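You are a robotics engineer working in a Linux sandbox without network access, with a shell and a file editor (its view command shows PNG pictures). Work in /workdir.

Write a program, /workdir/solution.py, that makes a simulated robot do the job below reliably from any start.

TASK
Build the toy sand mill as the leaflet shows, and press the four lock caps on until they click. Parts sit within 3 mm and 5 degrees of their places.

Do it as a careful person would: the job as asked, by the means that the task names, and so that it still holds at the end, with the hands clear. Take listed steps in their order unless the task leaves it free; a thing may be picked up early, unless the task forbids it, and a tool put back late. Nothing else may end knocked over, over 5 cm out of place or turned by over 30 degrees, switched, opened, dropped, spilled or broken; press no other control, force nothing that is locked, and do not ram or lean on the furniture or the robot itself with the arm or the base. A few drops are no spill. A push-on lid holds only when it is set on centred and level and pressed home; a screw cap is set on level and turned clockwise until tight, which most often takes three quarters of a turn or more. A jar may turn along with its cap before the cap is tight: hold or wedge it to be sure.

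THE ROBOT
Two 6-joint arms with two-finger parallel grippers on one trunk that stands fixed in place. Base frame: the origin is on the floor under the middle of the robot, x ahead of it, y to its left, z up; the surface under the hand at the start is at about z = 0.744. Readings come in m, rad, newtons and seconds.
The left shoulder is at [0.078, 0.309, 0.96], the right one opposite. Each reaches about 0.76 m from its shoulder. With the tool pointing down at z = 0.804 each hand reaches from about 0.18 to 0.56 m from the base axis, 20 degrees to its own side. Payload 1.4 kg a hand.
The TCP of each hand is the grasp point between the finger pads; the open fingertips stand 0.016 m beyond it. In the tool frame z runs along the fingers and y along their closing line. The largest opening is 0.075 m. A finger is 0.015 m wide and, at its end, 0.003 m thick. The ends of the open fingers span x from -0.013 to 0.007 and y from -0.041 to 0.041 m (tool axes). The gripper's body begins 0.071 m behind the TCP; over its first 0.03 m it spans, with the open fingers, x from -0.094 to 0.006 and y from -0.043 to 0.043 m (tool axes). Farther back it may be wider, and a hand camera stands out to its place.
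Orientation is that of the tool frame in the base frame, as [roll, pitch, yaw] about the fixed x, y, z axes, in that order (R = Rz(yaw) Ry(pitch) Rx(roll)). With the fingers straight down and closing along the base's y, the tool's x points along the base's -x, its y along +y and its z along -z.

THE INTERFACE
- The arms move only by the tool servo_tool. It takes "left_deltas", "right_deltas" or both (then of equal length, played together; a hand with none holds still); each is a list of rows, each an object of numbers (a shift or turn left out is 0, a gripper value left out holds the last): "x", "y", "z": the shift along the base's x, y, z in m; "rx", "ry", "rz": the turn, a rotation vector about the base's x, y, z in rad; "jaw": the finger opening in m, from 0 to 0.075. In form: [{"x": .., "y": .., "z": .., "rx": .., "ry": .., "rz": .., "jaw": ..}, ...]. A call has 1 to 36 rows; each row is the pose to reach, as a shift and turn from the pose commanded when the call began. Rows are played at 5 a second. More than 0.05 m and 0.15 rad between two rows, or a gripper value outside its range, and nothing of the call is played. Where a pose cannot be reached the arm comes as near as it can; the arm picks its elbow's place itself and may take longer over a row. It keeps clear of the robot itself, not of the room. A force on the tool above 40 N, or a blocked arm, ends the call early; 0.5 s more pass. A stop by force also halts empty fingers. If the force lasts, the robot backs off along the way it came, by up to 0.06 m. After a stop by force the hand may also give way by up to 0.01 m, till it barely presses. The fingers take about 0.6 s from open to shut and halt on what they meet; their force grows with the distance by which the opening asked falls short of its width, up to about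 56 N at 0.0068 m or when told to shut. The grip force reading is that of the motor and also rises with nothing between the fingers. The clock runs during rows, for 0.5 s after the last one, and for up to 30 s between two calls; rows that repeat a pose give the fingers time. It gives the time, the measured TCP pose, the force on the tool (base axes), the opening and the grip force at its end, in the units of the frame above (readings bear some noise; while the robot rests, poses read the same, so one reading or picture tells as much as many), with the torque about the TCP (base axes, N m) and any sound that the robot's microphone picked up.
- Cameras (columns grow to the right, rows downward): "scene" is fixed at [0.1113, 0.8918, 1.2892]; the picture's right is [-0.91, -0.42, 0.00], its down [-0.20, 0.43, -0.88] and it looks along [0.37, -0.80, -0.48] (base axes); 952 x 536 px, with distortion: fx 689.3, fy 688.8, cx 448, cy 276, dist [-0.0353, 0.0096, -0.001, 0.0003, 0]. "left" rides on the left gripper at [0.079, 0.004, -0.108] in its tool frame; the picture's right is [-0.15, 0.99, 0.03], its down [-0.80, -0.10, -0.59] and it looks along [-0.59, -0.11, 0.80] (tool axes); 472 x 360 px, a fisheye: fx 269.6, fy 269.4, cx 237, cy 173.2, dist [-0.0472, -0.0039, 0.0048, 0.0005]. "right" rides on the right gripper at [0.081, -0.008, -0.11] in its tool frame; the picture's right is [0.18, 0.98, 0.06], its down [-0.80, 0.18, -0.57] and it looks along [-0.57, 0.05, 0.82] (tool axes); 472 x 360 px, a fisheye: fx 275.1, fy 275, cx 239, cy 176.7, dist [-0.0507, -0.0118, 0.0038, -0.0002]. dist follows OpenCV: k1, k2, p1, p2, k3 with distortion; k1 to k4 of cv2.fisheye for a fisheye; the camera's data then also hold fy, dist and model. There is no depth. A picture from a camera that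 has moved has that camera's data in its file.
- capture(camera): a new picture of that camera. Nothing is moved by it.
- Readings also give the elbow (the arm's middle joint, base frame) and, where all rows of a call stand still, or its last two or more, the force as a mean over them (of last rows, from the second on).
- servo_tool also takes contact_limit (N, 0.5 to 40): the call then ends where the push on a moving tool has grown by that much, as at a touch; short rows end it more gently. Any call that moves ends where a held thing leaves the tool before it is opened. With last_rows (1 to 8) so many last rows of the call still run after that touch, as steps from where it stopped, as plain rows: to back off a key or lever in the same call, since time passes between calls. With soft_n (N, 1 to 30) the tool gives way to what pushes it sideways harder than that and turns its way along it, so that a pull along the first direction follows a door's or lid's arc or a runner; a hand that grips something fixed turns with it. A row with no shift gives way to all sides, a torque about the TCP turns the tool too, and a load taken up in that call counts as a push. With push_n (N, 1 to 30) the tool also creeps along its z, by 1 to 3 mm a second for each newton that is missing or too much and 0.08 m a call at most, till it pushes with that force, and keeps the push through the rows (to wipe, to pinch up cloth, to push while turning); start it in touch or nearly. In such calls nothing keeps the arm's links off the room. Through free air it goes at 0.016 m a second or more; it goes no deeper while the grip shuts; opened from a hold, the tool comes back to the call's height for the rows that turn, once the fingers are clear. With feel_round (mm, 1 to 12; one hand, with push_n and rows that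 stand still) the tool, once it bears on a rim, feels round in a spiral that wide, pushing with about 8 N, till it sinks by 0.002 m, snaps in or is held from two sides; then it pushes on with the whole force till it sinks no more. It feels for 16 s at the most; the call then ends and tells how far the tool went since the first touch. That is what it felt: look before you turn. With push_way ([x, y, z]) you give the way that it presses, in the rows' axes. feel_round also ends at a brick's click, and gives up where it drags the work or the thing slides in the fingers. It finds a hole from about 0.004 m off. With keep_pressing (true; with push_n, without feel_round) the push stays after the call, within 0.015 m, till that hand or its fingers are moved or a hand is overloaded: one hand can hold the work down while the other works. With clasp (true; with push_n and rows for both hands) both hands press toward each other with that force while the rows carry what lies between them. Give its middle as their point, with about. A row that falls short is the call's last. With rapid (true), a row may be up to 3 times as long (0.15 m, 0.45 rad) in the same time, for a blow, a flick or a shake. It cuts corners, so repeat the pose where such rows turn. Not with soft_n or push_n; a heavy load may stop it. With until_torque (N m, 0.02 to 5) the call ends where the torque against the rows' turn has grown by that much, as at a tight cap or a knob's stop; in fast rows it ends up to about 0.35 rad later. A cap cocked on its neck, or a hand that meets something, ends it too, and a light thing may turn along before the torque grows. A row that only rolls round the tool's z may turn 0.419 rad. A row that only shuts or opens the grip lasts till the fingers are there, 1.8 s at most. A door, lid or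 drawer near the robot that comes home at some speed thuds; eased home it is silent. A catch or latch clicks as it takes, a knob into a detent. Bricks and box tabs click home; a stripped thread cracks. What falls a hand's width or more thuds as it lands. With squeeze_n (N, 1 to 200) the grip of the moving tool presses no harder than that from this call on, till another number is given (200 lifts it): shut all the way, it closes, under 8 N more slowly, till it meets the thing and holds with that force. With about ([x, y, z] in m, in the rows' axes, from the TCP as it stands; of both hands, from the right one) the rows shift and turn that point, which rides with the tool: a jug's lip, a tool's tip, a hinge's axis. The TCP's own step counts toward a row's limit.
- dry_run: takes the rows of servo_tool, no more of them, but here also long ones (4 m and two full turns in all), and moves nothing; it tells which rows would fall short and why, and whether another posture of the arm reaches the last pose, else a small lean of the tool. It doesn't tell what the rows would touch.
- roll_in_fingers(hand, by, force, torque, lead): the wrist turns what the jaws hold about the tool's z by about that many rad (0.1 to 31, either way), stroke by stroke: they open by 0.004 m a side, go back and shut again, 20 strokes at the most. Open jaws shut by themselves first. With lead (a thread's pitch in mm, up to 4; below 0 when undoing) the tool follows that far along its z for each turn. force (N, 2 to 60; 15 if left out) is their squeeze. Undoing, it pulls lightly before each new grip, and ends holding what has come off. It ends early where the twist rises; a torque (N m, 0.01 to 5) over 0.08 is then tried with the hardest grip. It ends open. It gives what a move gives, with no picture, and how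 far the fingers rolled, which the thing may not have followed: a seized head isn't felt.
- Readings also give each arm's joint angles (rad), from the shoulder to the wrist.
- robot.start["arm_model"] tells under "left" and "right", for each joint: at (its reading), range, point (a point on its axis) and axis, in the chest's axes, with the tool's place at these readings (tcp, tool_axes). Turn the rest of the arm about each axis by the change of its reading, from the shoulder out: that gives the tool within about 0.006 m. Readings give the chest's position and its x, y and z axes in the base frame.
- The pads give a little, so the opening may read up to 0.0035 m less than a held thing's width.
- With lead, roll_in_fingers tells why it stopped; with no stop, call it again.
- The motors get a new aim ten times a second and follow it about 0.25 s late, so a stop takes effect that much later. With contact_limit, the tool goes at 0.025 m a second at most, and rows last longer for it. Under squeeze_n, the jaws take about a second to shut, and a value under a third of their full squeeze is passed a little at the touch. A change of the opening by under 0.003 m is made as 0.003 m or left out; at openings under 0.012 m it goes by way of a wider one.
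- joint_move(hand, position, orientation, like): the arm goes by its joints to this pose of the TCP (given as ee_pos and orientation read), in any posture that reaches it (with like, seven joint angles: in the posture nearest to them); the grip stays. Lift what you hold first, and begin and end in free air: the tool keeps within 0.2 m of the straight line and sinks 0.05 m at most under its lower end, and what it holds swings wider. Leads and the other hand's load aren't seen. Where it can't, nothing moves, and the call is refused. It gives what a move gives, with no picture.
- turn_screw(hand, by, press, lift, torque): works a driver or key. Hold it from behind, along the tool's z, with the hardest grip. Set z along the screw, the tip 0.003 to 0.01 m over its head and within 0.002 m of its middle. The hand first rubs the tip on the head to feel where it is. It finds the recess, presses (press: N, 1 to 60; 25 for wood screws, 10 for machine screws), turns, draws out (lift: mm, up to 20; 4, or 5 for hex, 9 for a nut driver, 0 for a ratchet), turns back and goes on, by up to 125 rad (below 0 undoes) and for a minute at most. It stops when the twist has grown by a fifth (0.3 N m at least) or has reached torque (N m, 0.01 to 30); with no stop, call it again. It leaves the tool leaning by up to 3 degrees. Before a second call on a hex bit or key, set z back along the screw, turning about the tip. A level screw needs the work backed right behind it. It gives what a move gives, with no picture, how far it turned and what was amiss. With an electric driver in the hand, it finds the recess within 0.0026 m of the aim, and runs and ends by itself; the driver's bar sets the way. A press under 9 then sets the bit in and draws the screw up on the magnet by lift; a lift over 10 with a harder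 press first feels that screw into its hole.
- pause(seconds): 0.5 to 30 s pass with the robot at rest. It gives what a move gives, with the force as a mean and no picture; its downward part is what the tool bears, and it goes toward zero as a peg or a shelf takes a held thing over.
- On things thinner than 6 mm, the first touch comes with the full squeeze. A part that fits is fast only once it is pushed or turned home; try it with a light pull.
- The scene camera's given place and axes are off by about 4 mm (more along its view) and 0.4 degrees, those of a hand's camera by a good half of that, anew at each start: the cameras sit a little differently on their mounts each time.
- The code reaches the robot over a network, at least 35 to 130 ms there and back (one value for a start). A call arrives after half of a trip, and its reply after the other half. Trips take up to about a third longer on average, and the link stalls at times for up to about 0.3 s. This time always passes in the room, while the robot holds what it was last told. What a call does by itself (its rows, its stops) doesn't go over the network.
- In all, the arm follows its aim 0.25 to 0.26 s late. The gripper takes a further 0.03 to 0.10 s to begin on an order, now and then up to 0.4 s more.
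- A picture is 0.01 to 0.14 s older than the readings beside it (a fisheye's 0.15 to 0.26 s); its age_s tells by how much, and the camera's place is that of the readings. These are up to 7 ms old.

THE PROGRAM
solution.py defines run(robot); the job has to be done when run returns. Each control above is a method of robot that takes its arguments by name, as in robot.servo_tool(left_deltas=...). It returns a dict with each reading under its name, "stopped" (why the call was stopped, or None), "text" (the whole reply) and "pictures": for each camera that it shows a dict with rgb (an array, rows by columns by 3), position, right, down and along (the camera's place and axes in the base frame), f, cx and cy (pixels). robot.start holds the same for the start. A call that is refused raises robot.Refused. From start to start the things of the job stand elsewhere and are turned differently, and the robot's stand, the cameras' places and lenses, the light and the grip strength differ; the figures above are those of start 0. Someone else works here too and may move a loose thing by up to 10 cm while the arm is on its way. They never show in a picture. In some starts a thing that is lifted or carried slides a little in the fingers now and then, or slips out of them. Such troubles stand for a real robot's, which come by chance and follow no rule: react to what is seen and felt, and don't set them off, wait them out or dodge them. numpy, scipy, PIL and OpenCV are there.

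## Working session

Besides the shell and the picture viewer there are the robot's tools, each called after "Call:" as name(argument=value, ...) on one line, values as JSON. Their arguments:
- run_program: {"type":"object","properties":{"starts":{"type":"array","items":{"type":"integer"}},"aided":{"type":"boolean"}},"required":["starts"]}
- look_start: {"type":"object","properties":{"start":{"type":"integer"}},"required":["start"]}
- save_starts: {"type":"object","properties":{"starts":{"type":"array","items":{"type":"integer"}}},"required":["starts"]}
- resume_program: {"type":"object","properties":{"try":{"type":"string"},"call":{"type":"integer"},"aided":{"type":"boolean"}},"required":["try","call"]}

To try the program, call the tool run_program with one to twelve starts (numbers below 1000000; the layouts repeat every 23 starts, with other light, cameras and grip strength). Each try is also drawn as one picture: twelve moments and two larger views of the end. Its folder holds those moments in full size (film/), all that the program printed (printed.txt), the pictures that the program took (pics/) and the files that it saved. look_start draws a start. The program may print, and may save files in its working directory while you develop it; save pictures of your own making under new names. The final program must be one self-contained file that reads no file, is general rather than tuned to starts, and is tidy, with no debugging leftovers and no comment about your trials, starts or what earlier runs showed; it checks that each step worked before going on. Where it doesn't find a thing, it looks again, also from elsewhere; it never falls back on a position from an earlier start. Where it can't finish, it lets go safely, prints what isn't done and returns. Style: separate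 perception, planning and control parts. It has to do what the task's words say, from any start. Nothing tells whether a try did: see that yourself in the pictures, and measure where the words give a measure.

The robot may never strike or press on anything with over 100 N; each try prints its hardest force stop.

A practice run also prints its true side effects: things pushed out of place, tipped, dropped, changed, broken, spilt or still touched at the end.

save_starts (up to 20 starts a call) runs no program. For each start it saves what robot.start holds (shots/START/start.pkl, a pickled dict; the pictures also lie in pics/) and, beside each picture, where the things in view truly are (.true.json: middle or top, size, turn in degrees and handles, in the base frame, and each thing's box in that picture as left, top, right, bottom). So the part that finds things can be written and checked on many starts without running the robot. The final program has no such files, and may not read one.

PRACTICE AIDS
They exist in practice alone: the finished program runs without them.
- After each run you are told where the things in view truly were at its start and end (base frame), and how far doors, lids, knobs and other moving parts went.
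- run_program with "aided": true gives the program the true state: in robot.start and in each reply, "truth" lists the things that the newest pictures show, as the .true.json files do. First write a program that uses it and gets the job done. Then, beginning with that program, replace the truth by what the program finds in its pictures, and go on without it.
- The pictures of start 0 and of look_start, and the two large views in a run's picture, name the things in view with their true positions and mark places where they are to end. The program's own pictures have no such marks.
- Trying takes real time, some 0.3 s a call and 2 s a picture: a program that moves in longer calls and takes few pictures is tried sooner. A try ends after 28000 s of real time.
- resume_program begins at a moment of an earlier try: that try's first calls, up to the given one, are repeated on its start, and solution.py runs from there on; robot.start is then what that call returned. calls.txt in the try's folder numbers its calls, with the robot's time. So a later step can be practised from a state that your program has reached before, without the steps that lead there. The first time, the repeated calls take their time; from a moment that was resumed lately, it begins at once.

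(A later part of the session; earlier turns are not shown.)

Call:
run_program(starts=[250,251,252,253,254,255,256,257,258,259,260,261])

```text
start 250: the program ran to its end; ended at 720 s after 406 calls; force stops 0; side effects: none; picture: runs/054_start250/film.png
truly, at the start (base frame, m): mill base middle [0.397, 0.023, 0.75], turned 84.0 degrees; short side frame middle [0.524, 0.238, 0.773], turned -179.0 degrees; short side frame middle [0.613, 0.236, 0.773], turned -81.0 degrees; big paddle wheel middle [0.543, -0.071, 0.772], turned 59.0 degrees; tall side frame middle [0.662, 0.085, 0.787], turned 94.0 degrees; tall side frame middle [0.426, 0.199, 0.787], turned -43.0 degrees; small paddle wheel middle [0.515, 0.397, 0.763], turned 154.0 degrees; top deck middle [0.585, -0.221, 0.748], turned -149.0 degrees; sand hopper middle [0.39, -0.172, 0.765], turned -112.0 degrees; hopper sieve middle [0.403, -0.276, 0.749], turned 116.0 degrees; lock cap middle [0.692, -0.234, 0.745], turned 6.0 degrees; lock cap middle [0.598, -0.417, 0.745], turned -27.0 degrees; lock cap middle [0.311, -0.071, 0.745], turned 138.0 degrees; lock cap middle [0.346, -0.362, 0.745], turned -169.0 degrees
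truly, at the end (base frame, m): mill base middle [0.398, 0.022, 0.75], turned 85.0 degrees; short side frame middle [0.363, 0.025, 0.784], turned 85.0 degrees; short side frame middle [0.433, 0.018, 0.784], turned -95.0 degrees; big paddle wheel middle [0.399, 0.022, 0.791], turned 85.0 degrees; tall side frame middle [0.434, 0.018, 0.857], turned 84.0 degrees; tall side frame middle [0.363, 0.025, 0.857], turned -95.0 degrees; small paddle wheel middle [0.397, 0.021, 0.86], turned 85.0 degrees; top deck middle [0.398, 0.022, 0.902], turned -95.0 degrees; sand hopper middle [0.398, 0.022, 0.926], turned -97.0 degrees; hopper sieve middle [0.399, 0.022, 0.959], turned 153.0 degrees; lock cap middle [0.359, -0.015, 0.906], turned 61.0 degrees; lock cap middle [0.367, 0.064, 0.906], turned 76.0 degrees; lock cap middle [0.43, -0.021, 0.906], turned 159.0 degrees; lock cap middle [0.438, 0.058, 0.906], turned 163.0 degrees
Setback: the top deck isn't where it was
The sand mill is built, and all four caps clicked.

start 251: the program ran to its end; ended at 680 s after 399 calls; force stops 0; side effects: none; picture: runs/054_start251/film.png
truly, at the start (base frame, m): mill base middle [0.422, 0.058, 0.761], turned -135.0 degrees; short side frame middle [0.397, 0.236, 0.782], turned 46.0 degrees; short side frame middle [0.614, 0.414, 0.782], turned 159.0 degrees; big paddle wheel middle [0.397, 0.396, 0.782], turned -123.0 degrees; tall side frame middle [0.331, 0.267, 0.796], turned -114.0 degrees; tall side frame middle [0.483, 0.227, 0.796], turned -92.0 degrees; small paddle wheel middle [0.544, -0.313, 0.773], turned -89.0 degrees; top deck middle [0.624, 0.077, 0.759], turned -86.0 degrees; sand hopper middle [0.578, -0.062, 0.775], turned -44.0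 degrees; hopper sieve middle [0.413, -0.11, 0.76], turned 176.0 degrees; lock cap middle [0.372, -0.319, 0.756], turned -173.0 degrees; lock cap middle [0.496, -0.238, 0.756], turned 164.0 degrees; lock cap middle [0.373, -0.199, 0.756], turned -46.0 degrees; lock cap middle [0.264, -0.286, 0.756], turned -155.0 degrees
truly, at the end (base frame, m): mill base middle [0.423, 0.059, 0.761], turned -135.0 degrees; short side frame middle [0.399, 0.082, 0.793], turned 45.0 degrees; short side frame middle [0.446, 0.035, 0.793], turned -135.0 degrees; big paddle wheel middle [0.423, 0.059, 0.799], turned -135.0 degrees; tall side frame middle [0.446, 0.035, 0.861], turned -135.0 degrees; tall side frame middle [0.4, 0.082, 0.861], turned 45.0 degrees; small paddle wheel middle [0.424, 0.059, 0.863], turned 45.0 degrees; top deck middle [0.423, 0.059, 0.903], turned -135.0 degrees; sand hopper middle [0.423, 0.06, 0.926], turned -31.0 degrees; hopper sieve middle [0.423, 0.06, 0.956], turned 176.0 degrees; lock cap middle [0.42, 0.009, 0.907], turned -86.0 degrees; lock cap middle [0.373, 0.056, 0.907], turned -157.0 degrees; lock cap middle [0.426, 0.109, 0.907], turned -105.0 degrees
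Setback: the tall side frame doesn't seem to sit right
The sand mill is built, and all four caps clicked.

start 252: the program ran to its end; ended at 712 s after 414 calls; force stops 0; side effects: none; picture: runs/054_start252/film.png
truly, at the start (base frame, m): mill base middle [0.335, 0.112, 0.744], turned 173.0 degrees; short side frame middle [0.471, 0.276, 0.766], turned 97.0 degrees; short side frame middle [0.403, 0.438, 0.766], turned 80.0 degrees; big paddle wheel middle [0.545, -0.393, 0.766], turned -11.0 degrees; tall side frame middle [0.393, 0.274, 0.781], turned -92.0 degrees; tall side frame middle [0.538, 0.035, 0.781], turned 51.0 degrees; small paddle wheel middle [0.518, 0.468, 0.757], turned -112.0 degrees; top deck middle [0.567, -0.195, 0.742], turned -11.0 degrees; sand hopper middle [0.416, -0.145, 0.759], turned 92.0 degrees; hopper sieve middle [0.333, -0.431, 0.743], turned 48.0 degrees; lock cap middle [0.501, -0.272, 0.74], turned 17.0 degrees; lock cap middle [0.31, -0.154, 0.74], turned 102.0 degrees; lock cap middle [0.322, -0.054, 0.74], turned 156.0 degrees; lock cap middle [0.306, 0.01, 0.74], turned 135.0 degrees
truly, at the end (base frame, m): mill base middle [0.334, 0.112, 0.744], turned 172.0 degrees; short side frame middle [0.329, 0.078, 0.778], turned 172.0 degrees; short side frame middle [0.338, 0.147, 0.778], turned -7.0 degrees; big paddle wheel middle [0.334, 0.112, 0.785], turned -7.0 degrees; tall side frame middle [0.33, 0.078, 0.849], turned -7.0 degrees; tall side frame middle [0.338, 0.147, 0.849], turned -7.0 degrees; small paddle wheel middle [0.334, 0.114, 0.852], turned 173.0 degrees; top deck middle [0.334, 0.113, 0.894], turned -7.0 degrees; sand hopper middle [0.334, 0.113, 0.917], turned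 125.0 degrees; hopper sieve middle [0.333, 0.113, 0.949], turned 42.0 degrees; lock cap middle [0.299, 0.152, 0.898], turned 66.0 degrees; lock cap middle [0.377, 0.143, 0.898], turned 133.0 degrees; lock cap middle [0.291, 0.083, 0.898], turned 99.0 degrees; lock cap middle [0.368, 0.073, 0.898], turned 143.0 degrees
The sand mill is built, and all four caps clicked.

start 253: the program ran to its end; ended at 740 s after 386 calls; force stops 0; side effects: none; picture: runs/054_start253/film.png
truly, at the start (base frame, m): mill base middle [0.445, 0.115, 0.756], turned 86.0 degrees; short side frame middle [0.636, 0.216, 0.778], turned -39.0 degrees; short side frame middle [0.557, 0.429, 0.778], turned -177.0 degrees; big paddle wheel middle [0.702, -0.279, 0.778], turned 176.0 degrees; tall side frame middle [0.481, 0.292, 0.793], turned -94.0 degrees; tall side frame middle [0.552, 0.32, 0.793], turned -105.0 degrees; small paddle wheel middle [0.325, 0.208, 0.769], turned 13.0 degrees; top deck middle [0.515, -0.144, 0.755], turned -50.0 degrees; sand hopper middle [0.347, 0.348, 0.771], turned 26.0 degrees; hopper sieve middle [0.485, -0.26, 0.755], turned -42.0 degrees; lock cap middle [0.365, -0.206, 0.752], turned 38.0 degrees; lock cap middle [0.385, -0.132, 0.752], turned -153.0 degrees; lock cap middle [0.603, -0.322, 0.752], turned 87.0 degrees; lock cap middle [0.347, 0.054, 0.752], turned 90.0 degrees
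truly, at the end (base frame, m): mill base middle [0.444, 0.115, 0.756], turned 86.0 degrees; short side frame middle [0.479, 0.112, 0.79], turned -94.0 degrees; short side frame middle [0.41, 0.118, 0.79], turned 86.0 degrees; big paddle wheel middle [0.445, 0.115, 0.796], turned -95.0 degrees; tall side frame middle [0.479, 0.111, 0.86], turned 86.0 degrees; tall side frame middle [0.411, 0.118, 0.86], turned 86.0 degrees; small paddle wheel middle [0.446, 0.115, 0.862], turned -95.0 degrees; top deck middle [0.445, 0.115, 0.904], turned -94.0 degrees; sand hopper middle [0.445, 0.114, 0.927], turned 31.0 degrees; hopper sieve middle [0.444, 0.114, 0.958], turned -7.0 degrees; lock cap middle [0.476, 0.073, 0.907], turned 78.0 degrees; lock cap middle [0.408, 0.08, 0.907], turned -85.0 degrees; lock cap middle [0.414, 0.156, 0.907], turned 117.0 degrees; lock cap middle [0.482, 0.15, 0.907], turned 80.0 degrees
The sand mill is built, and all four caps clicked.

start 254: the program ran to its end; ended at 693 s after 414 calls; force stops 0; side effects: none; picture: runs/054_start254/film.png
truly, at the start (base frame, m): mill base middle [0.482, -0.018, 0.75], turned 172.0 degrees; short side frame middle [0.517, 0.129, 0.772], turned -113.0 degrees; short side frame middle [0.581, 0.14, 0.772], turned -97.0 degrees; big paddle wheel middle [0.64, -0.13, 0.772], turned 72.0 degrees; tall side frame middle [0.492, 0.388, 0.787], turned -108.0 degrees; tall side frame middle [0.458, 0.2, 0.787], turned -56.0 degrees; small paddle wheel middle [0.702, 0.321, 0.763], turned 114.0 degrees; top deck middle [0.399, -0.439, 0.749], turned -56.0 degrees; sand hopper middle [0.713, -0.493, 0.765], turned -105.0 degrees; hopper sieve middle [0.407, -0.312, 0.75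], turned 137.0 degrees; lock cap middle [0.356, -0.277, 0.746], turned -159.0 degrees; lock cap middle [0.533, -0.157, 0.746], turned -63.0 degrees; lock cap middle [0.512, -0.434, 0.746], turned -87.0 degrees; lock cap middle [0.546, -0.294, 0.746], turned -46.0 degrees
truly, at the end (base frame, m): mill base middle [0.481, -0.017, 0.75], turned 173.0 degrees; short side frame middle [0.477, -0.051, 0.784], turned 173.0 degrees; short side frame middle [0.486, 0.017, 0.784], turned 173.0 degrees; big paddle wheel middle [0.482, -0.016, 0.79], turned -8.0 degrees; tall side frame middle [0.477, -0.05, 0.853], turned 173.0 degrees; tall side frame middle [0.486, 0.017, 0.853], turned -7.0 degrees; small paddle wheel middle [0.482, -0.018, 0.856], turned -8.0 degrees; top deck middle [0.482, -0.016, 0.897], turned -8.0 degrees; sand hopper middle [0.482, -0.016, 0.919], turned -35.0 degrees; hopper sieve middle [0.482, -0.016, 0.951], turned -143.0 degrees; lock cap middle [0.44, -0.045, 0.9], turned -90.0 degrees; lock cap middle [0.449, 0.022, 0.9], turned -47.0 degrees; lock cap middle [0.515, -0.055, 0.9], turned -12.0 degrees; lock cap middle [0.524, 0.012, 0.9], turned -6.0 degrees
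The sand mill is built, and all four caps clicked.

start 255: the program ran to its end; ended at 925 s after 443 calls; force stops 0; side effects: mill cap1 on the floor; picture: runs/054_start255/film.png
truly, at the start (base frame, m): mill base middle [0.564, 0.124, 0.748], turned -64.0 degrees; short side frame middle [0.552, 0.365, 0.771], turned 81.0 degrees; short side frame middle [0.658, 0.406, 0.771], turned -107.0 degrees; big paddle wheel middle [0.331, -0.16, 0.771], turned -75.0 degrees; tall side frame middle [0.473, 0.367, 0.785], turned -59.0 degrees; tall side frame middle [0.304, 0.343, 0.785], turned 52.0 degrees; small paddle wheel middle [0.387, 0.201, 0.762], turned -14.0 degrees; top deck middle [0.529, -0.191, 0.747], turned 130.0 degrees; sand hopper middle [0.41, 0.482, 0.763], turned 97.0 degrees; hopper sieve middle [0.364, -0.026, 0.747], turned 163.0 degrees; lock cap middle [0.666, -0.074, 0.744], turned -110.0 degrees; lock cap middle [0.521, -0.096, 0.744], turned -17.0 degrees; lock cap middle [0.394, 0.033, 0.744], turned -109.0 degrees; lock cap middle [0.369, 0.069, 0.744], turned 83.0 degrees
truly, at the end (base frame, m): mill base middle [0.56, 0.124, 0.748], turned -63.0 degrees; short side frame middle [0.528, 0.109, 0.783], turned -63.0 degrees; short side frame middle [0.591, 0.14, 0.783], turned -63.0 degrees; big paddle wheel middle [0.56, 0.124, 0.789], turned -64.0 degrees; tall side frame middle [0.528, 0.109, 0.854], turned -64.0 degrees; tall side frame middle [0.592, 0.139, 0.854], turned 117.0 degrees; small paddle wheel middle [0.56, 0.125, 0.856], turned -64.0 degrees; top deck middle [0.56, 0.124, 0.899], turned 116.0 degrees; sand hopper middle [0.41, 0.482, 0.763], turned 97.0 degrees; hopper sieve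 middle [0.364, -0.026, 0.747], turned 163.0 degrees; lock cap middle [0.609, 0.105, 0.902], turned -57.0 degrees; lock cap middle [0.511, 0.144, 0.902], turned -92.0 degrees; lock cap middle [0.574, 0.174, 0.902], turned 92.0 degrees
Setback: stopped in row 17 (left hand): the held thing left the tool; the commanded pose is now the measured one
Setback: no way is seen to fit a lock cap
Setback: no way is seen to fit a lock cap
Setback: no way is seen to fit a lock cap
Setback: no way is seen to fit a lock cap
Setback: no way is seen to fit a lock cap
Setback: no way is seen to fit a lock cap
Setback: no way is seen to fit a lock cap
Setback: no way is seen to fit a lock cap
Setback: no way is seen to fit a lock cap
Setback: no way is seen to fit a lock cap
Not fitted: lock cap, sand hopper, hopper sieve

start 256: the program ran to its end; ended at 713 s after 424 calls; force stops 0; side effects: none; picture: runs/054_start256/film.png
truly, at the start (base frame, m): mill base middle [0.451, 0.073, 0.758], turned -79.0 degrees; short side frame middle [0.595, 0.223, 0.781], turned 10.0 degrees; short side frame middle [0.472, 0.27, 0.781], turned -94.0 degrees; big paddle wheel middle [0.36, -0.291, 0.78], turned 81.0 degrees; tall side frame middle [0.434, 0.299, 0.795], turned -98.0 degrees; tall side frame middle [0.498, 0.503, 0.795], turned -172.0 degrees; small paddle wheel middle [0.488, -0.335, 0.771], turned -164.0 degrees; top deck middle [0.487, -0.114, 0.756], turned -45.0 degrees; sand hopper middle [0.336, 0.256, 0.773], turned 23.0 degrees; hopper sieve middle [0.303, -0.1, 0.757], turned 22.0 degrees; lock cap middle [0.255, 0.098, 0.754], turned 51.0 degrees; lock cap middle [0.301, -0.227, 0.754], turned 147.0 degrees; lock cap middle [0.286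, 0.007, 0.754], turned -34.0 degrees; lock cap middle [0.268, -0.284, 0.754], turned 4.0 degrees
truly, at the end (base frame, m): mill base middle [0.45, 0.074, 0.758], turned -79.0 degrees; short side frame middle [0.416, 0.067, 0.792], turned -79.0 degrees; short side frame middle [0.485, 0.081, 0.792], turned -79.0 degrees; big paddle wheel middle [0.451, 0.074, 0.799], turned 101.0 degrees; tall side frame middle [0.485, 0.081, 0.864], turned 101.0 degrees; tall side frame middle [0.416, 0.068, 0.864], turned 101.0 degrees; small paddle wheel middle [0.451, 0.074, 0.867], turned 101.0 degrees; top deck middle [0.45, 0.075, 0.909], turned -79.0 degrees; sand hopper middle [0.449, 0.075, 0.933], turned 46.0 degrees; hopper sieve middle [0.45, 0.074, 0.965], turned 60.0 degrees; lock cap middle [0.477, 0.12, 0.913], turned 169.0 degrees; lock cap middle [0.493, 0.042, 0.913], turned 132.0 degrees; lock cap middle [0.423, 0.029, 0.913], turned -1.0 degrees; lock cap middle [0.408, 0.106, 0.913], turned 60.0 degrees
The sand mill is built, and all four caps clicked.

start 257: the program ran to its end; ended at 678 s after 409 calls; force stops 0; side effects: none; picture: runs/054_start257/film.png
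truly, at the start (base frame, m): mill base middle [0.535, 0.224, 0.762], turned -175.0 degrees; short side frame middle [0.531, 0.437, 0.784], turned -56.0 degrees; short side frame middle [0.281, 0.247, 0.784], turned -21.0 degrees; big paddle wheel middle [0.232, 0.501, 0.784], turned -25.0 degrees; tall side frame middle [0.452, 0.602, 0.798], turned 90.0 degrees; tall side frame middle [0.315, 0.463, 0.798], turned -58.0 degrees; small paddle wheel middle [0.42, 0.488, 0.775], turned -66.0 degrees; top deck middle [0.616, -0.013, 0.76], turned 137.0 degrees; sand hopper middle [0.266, -0.141, 0.776], turned -131.0 degrees; hopper sieve middle [0.398, 0.013, 0.761], turned -65.0 degrees; lock cap middle [0.435, -0.272, 0.758], turned -35.0 degrees; lock cap middle [0.358, 0.175, 0.758], turned 102.0 degrees; lock cap middle [0.279, -0.031, 0.758], turned 144.0 degrees; lock cap middle [0.346, 0.112, 0.758], turned 16.0 degrees
truly, at the end (base frame, m): mill base middle [0.535, 0.224, 0.762], turned -175.0 degrees; short side frame middle [0.531, 0.258, 0.795], turned 5.0 degrees; short side frame middle [0.537, 0.19, 0.795], turned 5.0 degrees; big paddle wheel middle [0.534, 0.224, 0.802], turned -174.0 degrees; tall side frame middle [0.531, 0.258, 0.865], turned 5.0 degrees; tall side frame middle [0.537, 0.19, 0.865], turned -175.0 degrees; small paddle wheel middle [0.534, 0.224, 0.867], turned -175.0 degrees; top deck middle [0.533, 0.224, 0.908], turned -175.0 degrees; sand hopper middle [0.534, 0.224, 0.931], turned -77.0 degrees; hopper sieve middle [0.534, 0.224, 0.962], turned -33.0 degrees; lock cap middle [0.493, 0.254, 0.912], turned 45.0 degrees; lock cap middle [0.499, 0.186, 0.912], turned 139.0 degrees; lock cap middle [0.569, 0.261, 0.912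], turned -142.0 degrees; lock cap middle [0.575, 0.193, 0.912], turned 0.0 degrees
Setback: the big paddle wheel isn't where it was
The sand mill is built, and all four caps clicked.

start 258: the program ran to its end; ended at 862 s after 459 calls; force stops 0; side effects: none; picture: runs/054_start258/film.png
truly, at the start (base frame, m): mill base middle [0.541, 0.117, 0.744], turned 89.0 degrees; short side frame middle [0.661, 0.148, 0.767], turned -107.0 degrees; short side frame middle [0.432, 0.454, 0.767], turned -158.0 degrees; big paddle wheel middle [0.341, -0.261, 0.766], turned -145.0 degrees; tall side frame middle [0.549, 0.328, 0.781], turned -113.0 degrees; tall side frame middle [0.593, 0.322, 0.781], turned -103.0 degrees; small paddle wheel middle [0.453, -0.292, 0.757], turned 50.0 degrees; top deck middle [0.343, 0.009, 0.742], turned -2.0 degrees; sand hopper middle [0.347, 0.349, 0.759], turned 25.0 degrees; hopper sieve middle [0.49, -0.137, 0.743], turned 171.0 degrees; lock cap middle [0.354, -0.183, 0.739], turned -3.0 degrees; lock cap middle [0.669, -0.158, 0.739], turned 148.0 degrees; lock cap middle [0.377, -0.098, 0.739], turned 43.0 degrees; lock cap middle [0.605, -0.166, 0.739], turned 77.0 degrees
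truly, at the end (base frame, m): mill base middle [0.512, 0.126, 0.744], turned 109.0 degrees; short side frame middle [0.545, 0.138, 0.778], turned -71.0 degrees; short side frame middle [0.478, 0.114, 0.778], turned 109.0 degrees; big paddle wheel middle [0.513, 0.126, 0.785], turned 109.0 degrees; tall side frame middle [0.478, 0.114, 0.85], turned -71.0 degrees; tall side frame middle [0.546, 0.138, 0.85], turned 110.0 degrees; small paddle wheel middle [0.513, 0.127, 0.853], turned -71.0 degrees; top deck middle [0.512, 0.126, 0.896], turned 109.0 degrees; sand hopper middle [0.512, 0.126, 0.92], turned -59.0 degrees; hopper sieve middle [0.512, 0.127, 0.952], turned -147.0 degrees; lock cap middle [0.559, 0.101, 0.9], turned 60.0 degrees; lock cap middle [0.491, 0.077, 0.9], turned 155.0 degrees; lock cap middle [0.466, 0.151, 0.9], turned 91.0 degrees; lock cap middle [0.533, 0.175, 0.9], turned 170.0 degrees
The sand mill is built, and all four caps clicked.

start 259: the program ran to its end; ended at 707 s after 373 calls; force stops 0; side effects: none; picture: runs/054_start259/film.png
truly, at the start (base frame, m): mill base middle [0.379, 0.051, 0.762], turned -69.0 degrees; short side frame middle [0.526, 0.27, 0.784], turned 114.0 degrees; short side frame middle [0.441, 0.329, 0.784], turned -109.0 degrees; big paddle wheel middle [0.23, 0.439, 0.784], turned 34.0 degrees; tall side frame middle [0.567, 0.418, 0.799], turned 38.0 degrees; tall side frame middle [0.38, 0.272, 0.799], turned 106.0 degrees; small paddle wheel middle [0.246, 0.329, 0.775], turned 99.0 degrees; top deck middle [0.556, 0.006, 0.76], turned 17.0 degrees; sand hopper middle [0.334, -0.116, 0.777], turned 128.0 degrees; hopper sieve middle [0.361, -0.355, 0.761],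 turned 140.0 degrees; lock cap middle [0.421, -0.087, 0.758], turned -34.0 degrees; lock cap middle [0.405, -0.159, 0.758], turned -109.0 degrees; lock cap middle [0.246, -0.083, 0.758], turned 165.0 degrees; lock cap middle [0.265, 0.014, 0.758], turned 178.0 degrees
truly, at the end (base frame, m): mill base middle [0.375, 0.054, 0.762], turned -70.0 degrees; short side frame middle [0.342, 0.041, 0.796], turned 110.0 degrees; short side frame middle [0.408, 0.066, 0.796], turned 110.0 degrees; big paddle wheel middle [0.375, 0.054, 0.803], turned -70.0 degrees; tall side frame middle [0.342, 0.042, 0.867], turned -70.0 degrees; tall side frame middle [0.408, 0.066, 0.867], turned 110.0 degrees; small paddle wheel middle [0.376, 0.054, 0.87], turned 111.0 degrees; top deck middle [0.375, 0.055, 0.912], turned 110.0 degrees; sand hopper middle [0.375, 0.054, 0.936], turned 145.0 degrees; hopper sieve middle [0.375, 0.054, 0.968], turned 128.0 degrees; lock cap middle [0.421, 0.03, 0.916], turned -52.0 degrees; lock cap middle [0.328, 0.078, 0.916], turned -27.0 degrees; lock cap middle [0.395, 0.103, 0.916], turned 168.0 degrees; lock cap middle [0.355, 0.005, 0.916], turned -157.0 degrees
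Setback: the big paddle wheel has moved
The sand mill is built, and all four caps clicked.

start 260: the program ran to its end; ended at 579 s after 355 calls; force stops 0; side effects: none; picture: runs/054_start260/film.png
truly, at the start (base frame, m): mill base middle [0.444, 0.314, 0.759], turned 161.0 degrees; short side frame middle [0.273, 0.261, 0.78], turned 122.0 degrees; short side frame middle [0.292, 0.773, 0.78], turned 163.0 degrees; big paddle wheel middle [0.411, 0.675, 0.78], turned -86.0 degrees; tall side frame middle [0.427, 0.547, 0.794], turned -88.0 degrees; tall side frame middle [0.536, 0.519, 0.794], turned -84.0 degrees; small paddle wheel middle [0.293, 0.499, 0.771], turned -139.0 degrees; top deck middle [0.579, 0.14, 0.757], turned -123.0 degrees; sand hopper middle [0.504, -0.026, 0.773], turned 154.0 degrees; hopper sieve middle [0.357, -0.174, 0.758], turned 83.0 degrees; lock cap middle [0.296, 0.158, 0.754], turned -130.0 degrees; lock cap middle [0.426, -0.054, 0.754], turned -96.0 degrees; lock cap middle [0.616, 0.015, 0.754], turned -8.0 degrees; lock cap middle [0.313, 0.057, 0.754], turned 99.0 degrees
truly, at the end (base frame, m): mill base middle [0.444, 0.314, 0.759], turned 161.0 degrees; short side frame middle [0.433, 0.282, 0.791], turned 161.0 degrees; short side frame middle [0.455, 0.346, 0.791], turned 161.0 degrees; big paddle wheel middle [0.444, 0.314, 0.797], turned 161.0 degrees; tall side frame middle [0.432, 0.282, 0.859], turned 161.0 degrees; tall side frame middle [0.455, 0.346, 0.859], turned 161.0 degrees; small paddle wheel middle [0.443, 0.313, 0.862], turned 161.0 degrees; top deck middle [0.444, 0.314, 0.902], turned -19.0 degrees; sand hopper middle [0.443, 0.314, 0.924], turned 177.0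 degrees; hopper sieve middle [0.443, 0.314, 0.955], turned 149.0 degrees; lock cap middle [0.419, 0.358, 0.906], turned -78.0 degrees; lock cap middle [0.468, 0.27, 0.906], turned -88.0 degrees; lock cap middle [0.397, 0.295, 0.906], turned 0.0 degrees; lock cap middle [0.49, 0.333, 0.906], turned 161.0 degrees
The sand mill is built, and all four caps clicked.

start 261: the program ran to its end; ended at 819 s after 454 calls; force stops 0; side effects: none; picture: runs/054_start261/film.png
truly, at the start (base frame, m): mill base middle [0.428, 0.09, 0.754], turned -2.0 degrees; short side frame middle [0.636, 0.181, 0.777], turned 100.0 degrees; short side frame middle [0.375, 0.262, 0.777], turned -66.0 degrees; big paddle wheel middle [0.745, -0.225, 0.776], turned 143.0 degrees; tall side frame middle [0.455, 0.246, 0.791], turned -86.0 degrees; tall side frame middle [0.317, 0.291, 0.791], turned 83.0 degrees; small paddle wheel middle [0.649, 0.004, 0.767], turned 94.0 degrees; top deck middle [0.542, -0.085, 0.752], turned 4.0 degrees; sand hopper middle [0.541, 0.401, 0.769], turned 125.0 degrees; hopper sieve middle [0.697, -0.37, 0.753], turned 78.0 degrees; lock cap middle [0.456, -0.331, 0.75], turned 24.0 degrees; lock cap middle [0.409, -0.231, 0.75], turned -149.0 degrees; lock cap middle [0.398, -0.055, 0.75], turned -36.0 degrees; lock cap middle [0.4, -0.288, 0.75], turned -147.0 degrees
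truly, at the end (base frame, m): mill base middle [0.428, 0.091, 0.754], turned -3.0 degrees; short side frame middle [0.426, 0.056, 0.788], turned 177.0 degrees; short side frame middle [0.429, 0.126, 0.788], turned -3.0 degrees; big paddle wheel middle [0.428, 0.09, 0.795], turned 177.0 degrees; tall side frame middle [0.429, 0.126, 0.86], turned -3.0 degrees; tall side frame middle [0.426, 0.056, 0.86], turned -3.0 degrees; small paddle wheel middle [0.428, 0.091, 0.862], turned 177.0 degrees; top deck middle [0.427, 0.091, 0.904], turned -3.0 degrees; sand hopper middle [0.427, 0.09, 0.928], turned 88.0 degrees; hopper sieve middle [0.427, 0.09, 0.96], turned 133.0 degrees; lock cap middle [0.468, 0.124, 0.908], turned -85.0 degrees; lock cap middle [0.39, 0.128, 0.908], turned 8.0 degrees; lock cap middle [0.387, 0.058, 0.908], turned -103.0 degrees
The sand mill is built, and all four caps clicked.
```

View /workdir/runs/054_start255/film.png

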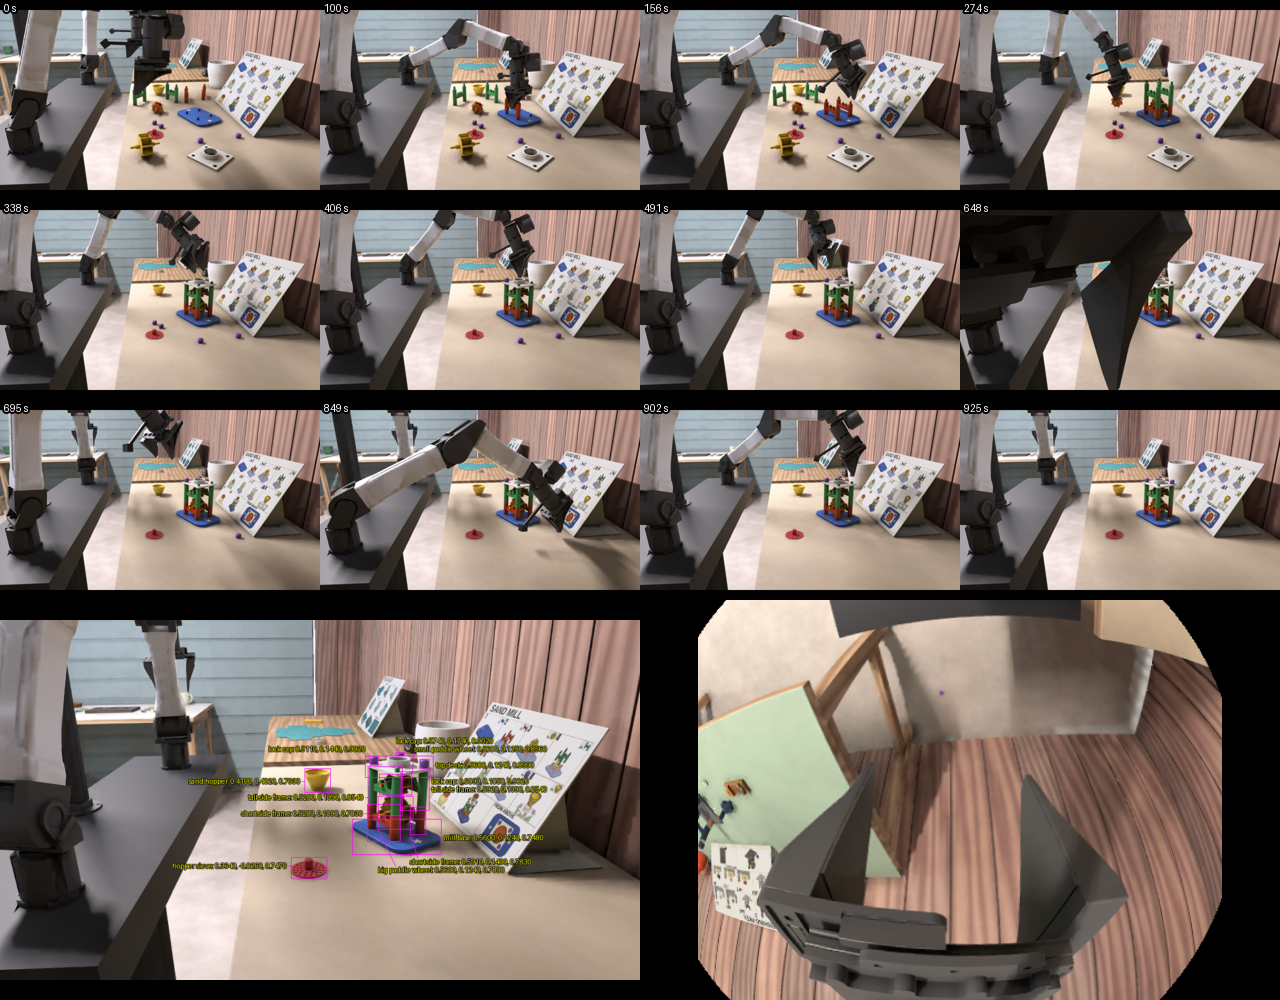

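```bash
cd /workdir; ls runs/054_start255; grep -n -i "left the tool" runs/054_start255/calls.txt | cut -c1-400; head -5 runs/054_start255/calls.txt | cut -c1-400; ls runs/054_start255/pics | wc -l
```

```text
calls.txt
film
film.png
pics
printed.txt
solution.py
1 7.8 s servo_tool
2 9.2 s servo_tool
3 13.4 s servo_tool
4 13.6 s capture
5 17.4 s servo_tool
374
```

```bash
cd /workdir && sed -n '215,330p' runs/054_start255/calls.txt | tr '\n' ';'; echo; ls runs/054_start255/pics | grep png | tr '\n' ' '; ls runs/054_start255/film
```

```text
215 355.2 s capture;216 360.5 s servo_tool;217 360.6 s capture;218 360.7 s capture;219 362.7 s servo_tool;220 364.3 s servo_tool;221 364.4 s capture;222 364.5 s capture;223 366.0 s servo_tool;224 367.4 s servo_tool;225 367.5 s capture;226 367.6 s capture;227 369.6 s servo_tool;228 372.1 s servo_tool;229 374.8 s servo_tool;230 377.3 s servo_tool;231 378.5 s servo_tool;232 380.9 s servo_tool;233 381.0 s capture;234 381.1 s capture;235 389.2 s servo_tool;236 389.3 s capture;237 391.8 s servo_tool;238 391.9 s capture;239 393.4 s servo_tool;240 395.0 s servo_tool;241 397.0 s servo_tool;242 397.0 s capture;243 397.1 s capture;244 404.1 s servo_tool;245 404.2 s capture;246 404.2 s capture;247 406.2 s servo_tool;248 406.3 s capture;249 406.4 s capture;250 408.6 s servo_tool;251 411.2 s servo_tool;252 413.8 s servo_tool;253 416.5 s servo_tool;254 417.7 s servo_tool;255 420.1 s servo_tool;256 420.2 s capture;257 420.3 s capture;258 427.7 s servo_tool;259 427.9 s capture;260 430.3 s servo_tool;261 430.4 s capture;262 431.9 s servo_tool;263 433.2 s servo_tool;264 434.6 s servo_tool;265 436.0 s servo_tool;266 437.6 s servo_tool;267 439.6 s servo_tool;268 439.7 s capture;269 439.8 s capture;270 444.0 s servo_tool;271 445.2 s servo_tool;272 447.6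 s servo_tool;273 447.8 s capture;274 451.6 s servo_tool;275 451.7 s capture;276 451.8 s capture;277 459.7 s servo_tool;278 462.1 s servo_tool;279 470.0 s servo_tool;280 471.1 s servo_tool;281 471.2 s capture;282 471.3 s capture;283 482.5 s servo_tool;284 483.6 s servo_tool;285 490.5 s servo_tool;286 490.6 s capture;287 490.6 s capture;288 497.5 s servo_tool;289 505.3 s servo_tool;290 507.3 s servo_tool;291 507.4 s capture;292 507.5 s capture;293 513.7 s servo_tool;294 513.8 s capture;295 517.9 s servo_tool;296 518.0 s capture;297 527.3 s servo_tool;298 529.0 s servo_tool;299 536.9 s servo_tool;300 538.5 s servo_tool;301 538.7 s capture;302 543.7 s servo_tool;303 543.8 s capture;304 548.9 s servo_tool;305 549.0 s capture;306 554.1 s servo_tool;307 554.2 s capture;308 560.7 s servo_tool;309 560.8 s capture;310 569.1 s servo_tool;311 569.2 s capture;312 576.8 s servo_tool;313 584.2 s servo_tool;314 584.3 s capture;315 591.1 s servo_tool;316 591.2 s capture;317 598.1 s servo_tool;318 598.2 s capture;319 603.5 s servo_tool;320 603.6 s capture;321 608.5 s servo_tool;322 608.6 s capture;323 616.4 s servo_tool;324 622.2 s servo_tool;325 622.3 s capture;326 627.6 s servo_tool;327 627.7 s capture;328 632.8 s servo_tool;329 632.9 s capture;330 638.4 s servo_tool;
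000_left.png 000_right.png 000_scene.png 006_left.png 008_left.png 011_left.png 013_left.png 016_left.png 021_right.png 023_right.png 026_right.png 028_right.png 031_right.png 034_scene.png 037_left.png 039_left.png 045_left.png 046_scene.png 049_left.png 050_scene.png 054_left.png 055_scene.png 058_left.png 059_scene.png 065_left.png 066_scene.png 069_left.png 071_left.png 079_left.png 080_scene.png 082_left.png 083_scene.png 090_left.png 091_scene.png 094_left.png 095_scene.png 101_left.png 102_scene.png 104_left.png 107_left.png 110_left.png 111_scene.png 113_left.png 114_scene.png 119_left.png 120_scene.png 125_left.png 126_scene.png 128_left.png 130_left.png 137_left.png 138_scene.png 140_left.png 141_scene.png 144_left.png 145_scene.png 150_left.png 151_scene.png 153_left.png 155_left.png 159_left.png 160_scene.png 162_left.png 163_scene.png 167_left.png 168_scene.png 173_left.png 174_scene.png 176_left.png 178_left.png 183_left.png 184_scene.png 186_left.png 187_scene.png 192_left.png 193_scene.png 196_left.png 197_scene.png 202_left.png 203_scene.png 205_left.png 207_left.png 215_left.png 216_scene.png 218_left.png 219_scene.png 221_left.png 222_scene.png 227_left.png 228_scene.png 230_left.png 232_left.png 236_left.png 237_scene.png 239_left.png 240_scene.png 243_left.png 244_scene.png 247_left.png 248_scene.png 255_left.png 256_scene.png 258_left.png 260_left.png 264_left.png 265_scene.png 267_left.png 268_scene.png 270_left.png 271_scene.png 278_left.png 279_scene.png 281_left.png 283_left.png 290_left.png 291_scene.png 295_scene.png 297_left.png 298_scene.png 303_right.png 304_scene.png 308_left.png 309_scene.png 313_right.png 314_scene.png 316_right.png 318_right.png 324_left.png 326_left.png 328_left.png 330_left.png 332_left.png 335_left.png 338_right.png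 340_right.png 342_right.png 345_right.png 347_right.png 350_left.png 352_left.png 354_left.png 358_right.png 360_right.png 361_scene.png 363_right.png 364_scene.png 366_right.png 367_scene.png 371_left.png 372_scene.png 376_right.png 377_scene.png 379_right.png 381_right.png 386_left.png 388_left.png 391_left.png 393_left.png 395_left.png 397_left.png 400_right.png 403_right.png 405_right.png 407_right.png 409_right.png 412_left.png 414_left.png 416_left.png 420_right.png 422_right.png 424_right.png 426_right.png 433_right.png 434_scene.png 439_right.png 444_left.png 446_left.png 454_left.png 455_scene.png 457_left.png 458_scene.png 461_left.png 462_scene.png 464_left.png 465_scene.png 470_left.png 471_scene.png 00_0s.png
01_100s.png
02_156s.png
03_274s.png
04_338s.png
05_406s.png
06_491s.png
07_648s.png
08_695s.png
09_849s.png
10_902s.png
11_925s.png
```

```bash
cd /workdir && sed -n '2452,2787p' solution.py
```

```text
# ======================================================================================
# The job: handling one part
# ======================================================================================

class Handler:
    """Picks up, slides, sets down and fits parts, and checks each of these."""

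    EMPTY_GAP, DRAG_FORCE, LEE = 0.0004, 5.0, 0.0006
    DITHER = np.array([(0, 0, 0), (0, 0, 0), (0, 1, 0), (0, -1, 0), (1, 0, 0), (-1, 0, 0)]) * 0.0012
    FORCES = {"cap": (6, 14, 22, 30, 36), "short": (5, 10), "tall": (5, 10), "deck": (4, 8), "big": (3,), "small": (3,)}
    PADS = 0.01 * EZ

    def __init__(self, rig, scout):
        self.rig, self.world, self.scout = rig, rig.world, scout
        self.low_arm, self.picked_at = None, None

    def reach_for(self, arm, part, hold):
        """Bring the fingers to a hold, guided by the hand's camera."""
        target = lambda lift: self.world.where(part) @ shifted(hold.T, lift * hold.way)
        planned = target(0)
        arm.travel(target(0.045), hold.opening(PICK_SLACK))
        self.scout.watch([arm.hand], [part])
        if apart(target(0), planned) > 0.008:
            raise Setback(f"the {NAMES[part.kind]} has moved")
        self.low_arm = arm
        arm.glide(target(0.002))
        self.scout.watch([arm.hand], [part])
        if np.linalg.norm(arm.miss(target(0), self.PADS)[:3]) > 0.012:
            raise Setback(f"the fingers don't get to the {NAMES[part.kind]}")
        arm.settle(target(0), self.PADS, np.array([1, 1, 1.3, 0.04, 0.04, 0.03]), 0.0016)

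    def grasp(self, arm, part, hold):
        self.picked_at = arm.tool
        arm.grip()
        if arm.gap < self.EMPTY_GAP or abs(arm.gap + PAD_GIVE - hold.width) > 0.004:
            part.known = False
            raise Setback(f"the fingers missed the {NAMES[part.kind]}")

    def pick(self, arm, part, hold):
        self.reach_for(arm, part, hold)
        aimed = self.world.where(part) @ hold.T
        self.grasp(arm, part, hold)
        across = arm.tool[:3, 1]
        centred = shifted(aimed, across * (across @ (arm.tool - aimed)[:3, 3]))
        self.world.attach(part, arm.hand, centred @ inverse(hold.seated), pivot=self.PADS)
        self.rise(0.03)
        self.scout.watch([arm.hand, "scene"], [part])
        if apart(inverse(part.node.guess().T), hold.seated) > 0.009:
            raise Setback(f"the {NAMES[part.kind]} has shifted in the fingers")

    def slide(self, arm, part, hold, goal):
        """Move a part over the table, gripped or hooked."""
        world = self.world
        self.reach_for(arm, part, hold)
        if hold.width:
            self.grasp(arm, part, hold)
        in_hand = inverse(arm.tool) @ world.where(part)
        arm.glide(goal @ inverse(in_hand), 0.004, free=False, force=0 if hold.width else self.DRAG_FORCE)
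        world.lay(part, pose((arm.tool @ in_hand)[:3, 3], goal[:3, :3]), 4.0)
        if hold.width:
            arm.open(hold.opening(RELEASE_SLACK))
        self.rise()
        self.scout.watch([arm.hand, "scene"], [part])

    def lower_and_open(self, arm, T):
        if np.linalg.norm((T - arm.tool)[:3, 3]) > 0.01:
            arm.travel(shifted(T, 0.025 * EZ))
            self.low_arm = arm
            arm.glide(T, 0.005, free=False)
        self.low_arm = arm
        arm.open(arm.gap + PAD_GIVE + RELEASE_SLACK)

    def set_down(self, arm, part, goal):
        """A part that is let go leaning tips by itself, and has to be found anew."""
        world = self.world
        self.lower_and_open(arm, shifted(goal @ inverse(part.node.guess().T), -0.001 * EZ))
        world.lay(part, pose(world.where(part)[:3, 3], goal[:3, :3]))
        part.known = lean_of(part.kind, goal) < 0.05
        self.rise()
        if part.known:
            self.scout.watch([arm.hand], [part])

    def fit(self, arm, part, seat, turn):
        """Put the held part into its seat and let go. Tells whether it went in."""
        world = self.world
        watched = [part, world.base] + [below.part for below, _ in seat.anchors]
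        watch = lambda: self.scout.watch([arm.hand, "scene"], watched)
        target = lambda offset: seat.actual(world) @ pose(offset) @ turn @ inverse(part.node.guess().T)
        arm.travel(target((seat.entry + 0.025) * EZ))
        planned = target(0 * EZ)
        for dither in self.DITHER:
            watch()
            if apart(target(0 * EZ), planned) > 0.008:
                raise Setback(f"the {NAMES[part.kind]} or its seat has shifted")
            self.low_arm = arm
            aim = dither + self.lee(arm, part) @ seat.actual(world)[:3, :3]
            arm.glide(target(aim + (seat.entry + 0.004) * EZ))
            self.line_up(arm, part, lambda: target(aim + (seat.entry + 0.003) * EZ), watch)
            if (self.push_in(arm, part, seat, target(aim)) if part.kind in self.FORCES else
                    self.ease_in(arm, part, seat, target, aim, watch)):
                break
            arm.glide(shifted(arm.tool, 0.018 * EZ), free=False)
            self.shake(watched)
        else:
            return False
        T = world.where(part)
        if part.kind == "cap":
            seat.fill(part)
            T = seat.actual(world)
        world.attach(part, world.base, T, 2.0)
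        self.shake(watched)
        arm.open(arm.gap + PAD_GIVE + RELEASE_SLACK)
        self.rise()
        watch()
        return True

    def lee(self, arm, part):
        """A part that lands on a pin is pushed the way that the arm yields, so it's aimed a little to the other side."""
        return -self.LEE * (part.kind in PINNED) * unit(arm.yielding(part.node.guess().T[:3, 3]) * [1, 1, 0])

    @staticmethod
    def gauge(part, height):
        """The held part's place on the tool, and how much its misses along and about each axis matter."""
        return part.node.guess().T[:3, 3], np.array([1, 1, height, 0.03, 0.03, 0.005 if part.kind in ROUND else 0.04])

    def line_up(self, arm, part, target, watch, free=True):
        """Correct the held part's pose until the cameras agree that it's right."""
        focus, weights = self.gauge(part, 0.3 if free else 0.5)
        for _ in range(4):
            arm.settle(target(), focus, weights, 0.0009, free)
            watch()
            miss = np.linalg.norm(arm.miss(target(), focus) * weights)
            if miss < 0.0012:
                break
        if miss > 0.005:
            raise Setback(f"the {NAMES[part.kind]} doesn't get to its seat")

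    def push_in(self, arm, part, seat, home):
        """Lower the part and press. Tells whether it went home: a cap must click."""
        (focus, weights), clicks = self.gauge(part, 0.3), self.rig.clicks
        arm.nudge(home, focus, weights, free=False)
        height = lambda: -arm.miss(home, focus)[2]
        clicked = lambda: part.kind == "cap" and self.rig.clicks > clicks
        for force in self.FORCES[part.kind]:
            astray = np.linalg.norm(arm.miss(home, focus)[:2]) > 0.0035 + 0.00012 * force
            if clicked() or astray or (force > 6 and height() > seat.entry - 0.003):
                return clicked()
            arm.press(force, focus, np.clip(height(), 0, 0.004))
            if part.kind != "cap" and height() < 0.002:
                break
        return clicked() if part.kind == "cap" else height() < 0.0035

    def ease_in(self, arm, part, seat, target, aim, watch):
        """Lower a part that has play in its seat, and centre it just before it bears. Tells whether it is down."""
        focus, weights = self.gauge(part, 0.3)
        height = lambda: -arm.miss(target(aim), focus)[2]
        arm.nudge(target(aim + 0.001 * EZ), focus, weights, free=False)
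        if height() < 0.7 * seat.entry:
            self.line_up(arm, part, lambda: target(seat.centring(self.world) + 0.001 * EZ), watch, free=False)
        return height() < 0.003

    @staticmethod
    def shake(parts):
        """Parts that have touched each other may have moved a little."""
        for part in set(parts):
            part.node.loosen(part.play() * (0.25 if part.holder is None else 0.5))

    def rise(self, height=0.04):
        """Lift the hand that is down at the work, if there is one."""
        arm, self.low_arm = self.low_arm, None
        if arm is not None:
            arm.glide(shifted(arm.tool, height * EZ), free=False)

    def put_back(self):
        """Let go of what a hand holds, at the place that it was taken from."""
        for hand, arm in self.rig.arms.items():
            if arm.gripping:
                self.lower_and_open(arm, self.picked_at if arm.gap > self.EMPTY_GAP else arm.tool)
            for part in self.world.parts:
                if part.holder == hand:
                    self.world.lose(part)
        self.rise()

    def recover(self, seat):
        """After a setback: get clear of the work, and keep only a grip that is known to be good."""
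        world = self.world
        for arm in self.rig.arms.values():
            if arm.overstretched:
                self.low_arm = None
                arm.unlock()
        for part in [part for part in world.parts if part.holder in HANDS]:
            arm = self.rig.arms[part.holder]
            if arm.gripping and arm.gap > self.EMPTY_GAP:
                self.rise()
                if part.known:
                    return
            elif part.kind == seat.kind and np.linalg.norm((seat.actual(world) - world.where(part))[:2, 3]) < 0.02:
                world.attach(part, world.base, seat.actual(world), 3.0)
                part.known = False
        self.put_back()


# ======================================================================================
# The job: building the mill
# ======================================================================================

class Builder:
    """Works through the leaflet, one checked move at a time."""

    MOST_ROUNDS, MOST_SETBACKS = 110, 10

    def __init__(self, robot):
        self.rig = Rig(robot)
        self.world, self.scout = self.rig.world, Scout(self.rig)
        self.handler, self.seats = Handler(self.rig, self.scout), leaflet(self.world.base)
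        self.foreman, self.regrip, self.inspected = None, False, False
        self.setbacks, self.vain_searches = collections.Counter(), collections.Counter()

    def open_seat(self):
        return next((seat for seat in self.seats if seat.part is None), None)

    def mill(self):
        return [part for part in self.world.parts if self.world.base in (part, part.holder)]

    def attempt(self, action, *arguments):
        try:
            action(*arguments)
            return True
        except (Setback, self.rig.robot.Refused, np.linalg.LinAlgError) as setback:
            print("Setback:", setback)
            return False

    def build(self):
        for _ in range(self.MOST_ROUNDS):
            seat = self.open_seat()
            if self.inspected or self.setbacks[seat] >= self.MOST_SETBACKS:
                return
            self.setbacks[seat] += not self.attempt(self.work_toward, seat)

    def work_toward(self, seat):
        """Do the one thing that is due to get this seat filled, or with none left, to be sure of the mill."""
        self.handler.recover(seat)
        if self.foreman is None:
            self.foreman = Foreman(self.world, self.seats, self.scout.survey())
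        elif seat is None or not all(part.known for part in self.mill()):
            self.inspect()
        elif self.missing(seat):
            self.search(self.missing(seat)[0])
        else:
            move, self.regrip = self.foreman.next_move(seat, self.regrip), False
            if move is None:
                self.handler.put_back()
                self.doubt(seat.kind)
                raise Setback(f"no way is seen to fit a {NAMES[seat.kind]}")
            try:
                self.carry_out(move, seat)
            except Setback:
                move.part.mishaps[move.hand].append(self.world.where(move.hand))
                raise

    def missing(self, seat):
        """Lost parts that are worth a search now: once when they get lost, and again when their turn comes."""
        busy = any(self.world.held(hand) for hand in HANDS)
        return [part for part in self.world.parts
                if not (part.known or busy) and self.vain_searches[part] < 1 + (part.kind == seat.kind)]

    def search(self, part):
        self.scout.search(part)
        self.vain_searches[part] = 0 if part.known else self.vain_searches[part] + 1

    def doubt(self, kind):
        """Have the loose parts of this kind looked at again."""
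        for part in self.world.known():
            part.known = part.built or part.kind != kind

    def carry_out(self, move, seat):
        handler, part, turn = self.handler, move.part, inverse(seat.actual(self.world)) @ move.goal
        arm = self.scout.take_arm(move.hand)
        if move.action == "slide":
            handler.slide(arm, part, move.hold, move.goal)
            return
        if part.holder != move.hand:
            handler.pick(arm, part, move.hold)
        if move.action == "relay":
            handler.set_down(arm, part, move.goal)
        elif not handler.fit(arm, part, seat, turn):
            self.regrip = True
            raise Setback(f"the {NAMES[part.kind]} doesn't go in")
        elif seat.holds(self.world, part):
            seat.fill(part)
        elif not part.built:
            part.known = False
            raise Setback(f"the {NAMES[part.kind]} doesn't seem to sit right")

    def inspect(self):
        """Look the mill over. A part is taken to be gone only if nothing holds it down."""
        world = self.world
        self.handler.put_back()
        gone = self.scout.review(self.mill())
        if world.base in gone:
            world.base.known = False
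            self.scout.search(world.base)
            raise Setback("the mill base has moved")
        due = self.open_seat()
        for seat in reversed(self.seats):
            held_down = seat.kind == "cap" or any(other.part and other.spot[2] > seat.spot[2] for other in self.seats)
            if seat.part and not held_down and (seat.part in gone or not seat.holds(world, seat.part)):
                seat.part.built, seat.part = False, None
        for part in [part for part in self.mill() if not part.built]:
            if part in gone:
                world.lose(part)
            elif due is self.open_seat() and due.kind == part.kind != "cap" and due.holds(world, part):
                due.fill(part)
        self.inspected = self.open_seat() is None

    def finish(self):
        """Let go, take the hands clear, and tell how things stand."""
        def clear_away():
            self.handler.recover(self.open_seat())
            self.handler.put_back()
            for hand in HANDS:
                self.scout.park(hand)

        any(self.attempt(clear_away) for _ in range(3))
        undone = [NAMES[seat.kind] for seat in self.seats if seat.part is None]
        doubtful = [NAMES[seat.kind] for seat in self.seats
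                    if seat.part and seat.kind not in PINNED and not seat.holds(self.world, seat.part)]
        print("Not fitted: " + ", ".join(undone) if undone else "The sand mill is built, and all four caps clicked.")
        if doubtful:
            print("May not sit exactly in place: " + ", ".join(doubtful))


def run(robot):
    builder = Builder(robot)
    builder.build()
    builder.finish()
```

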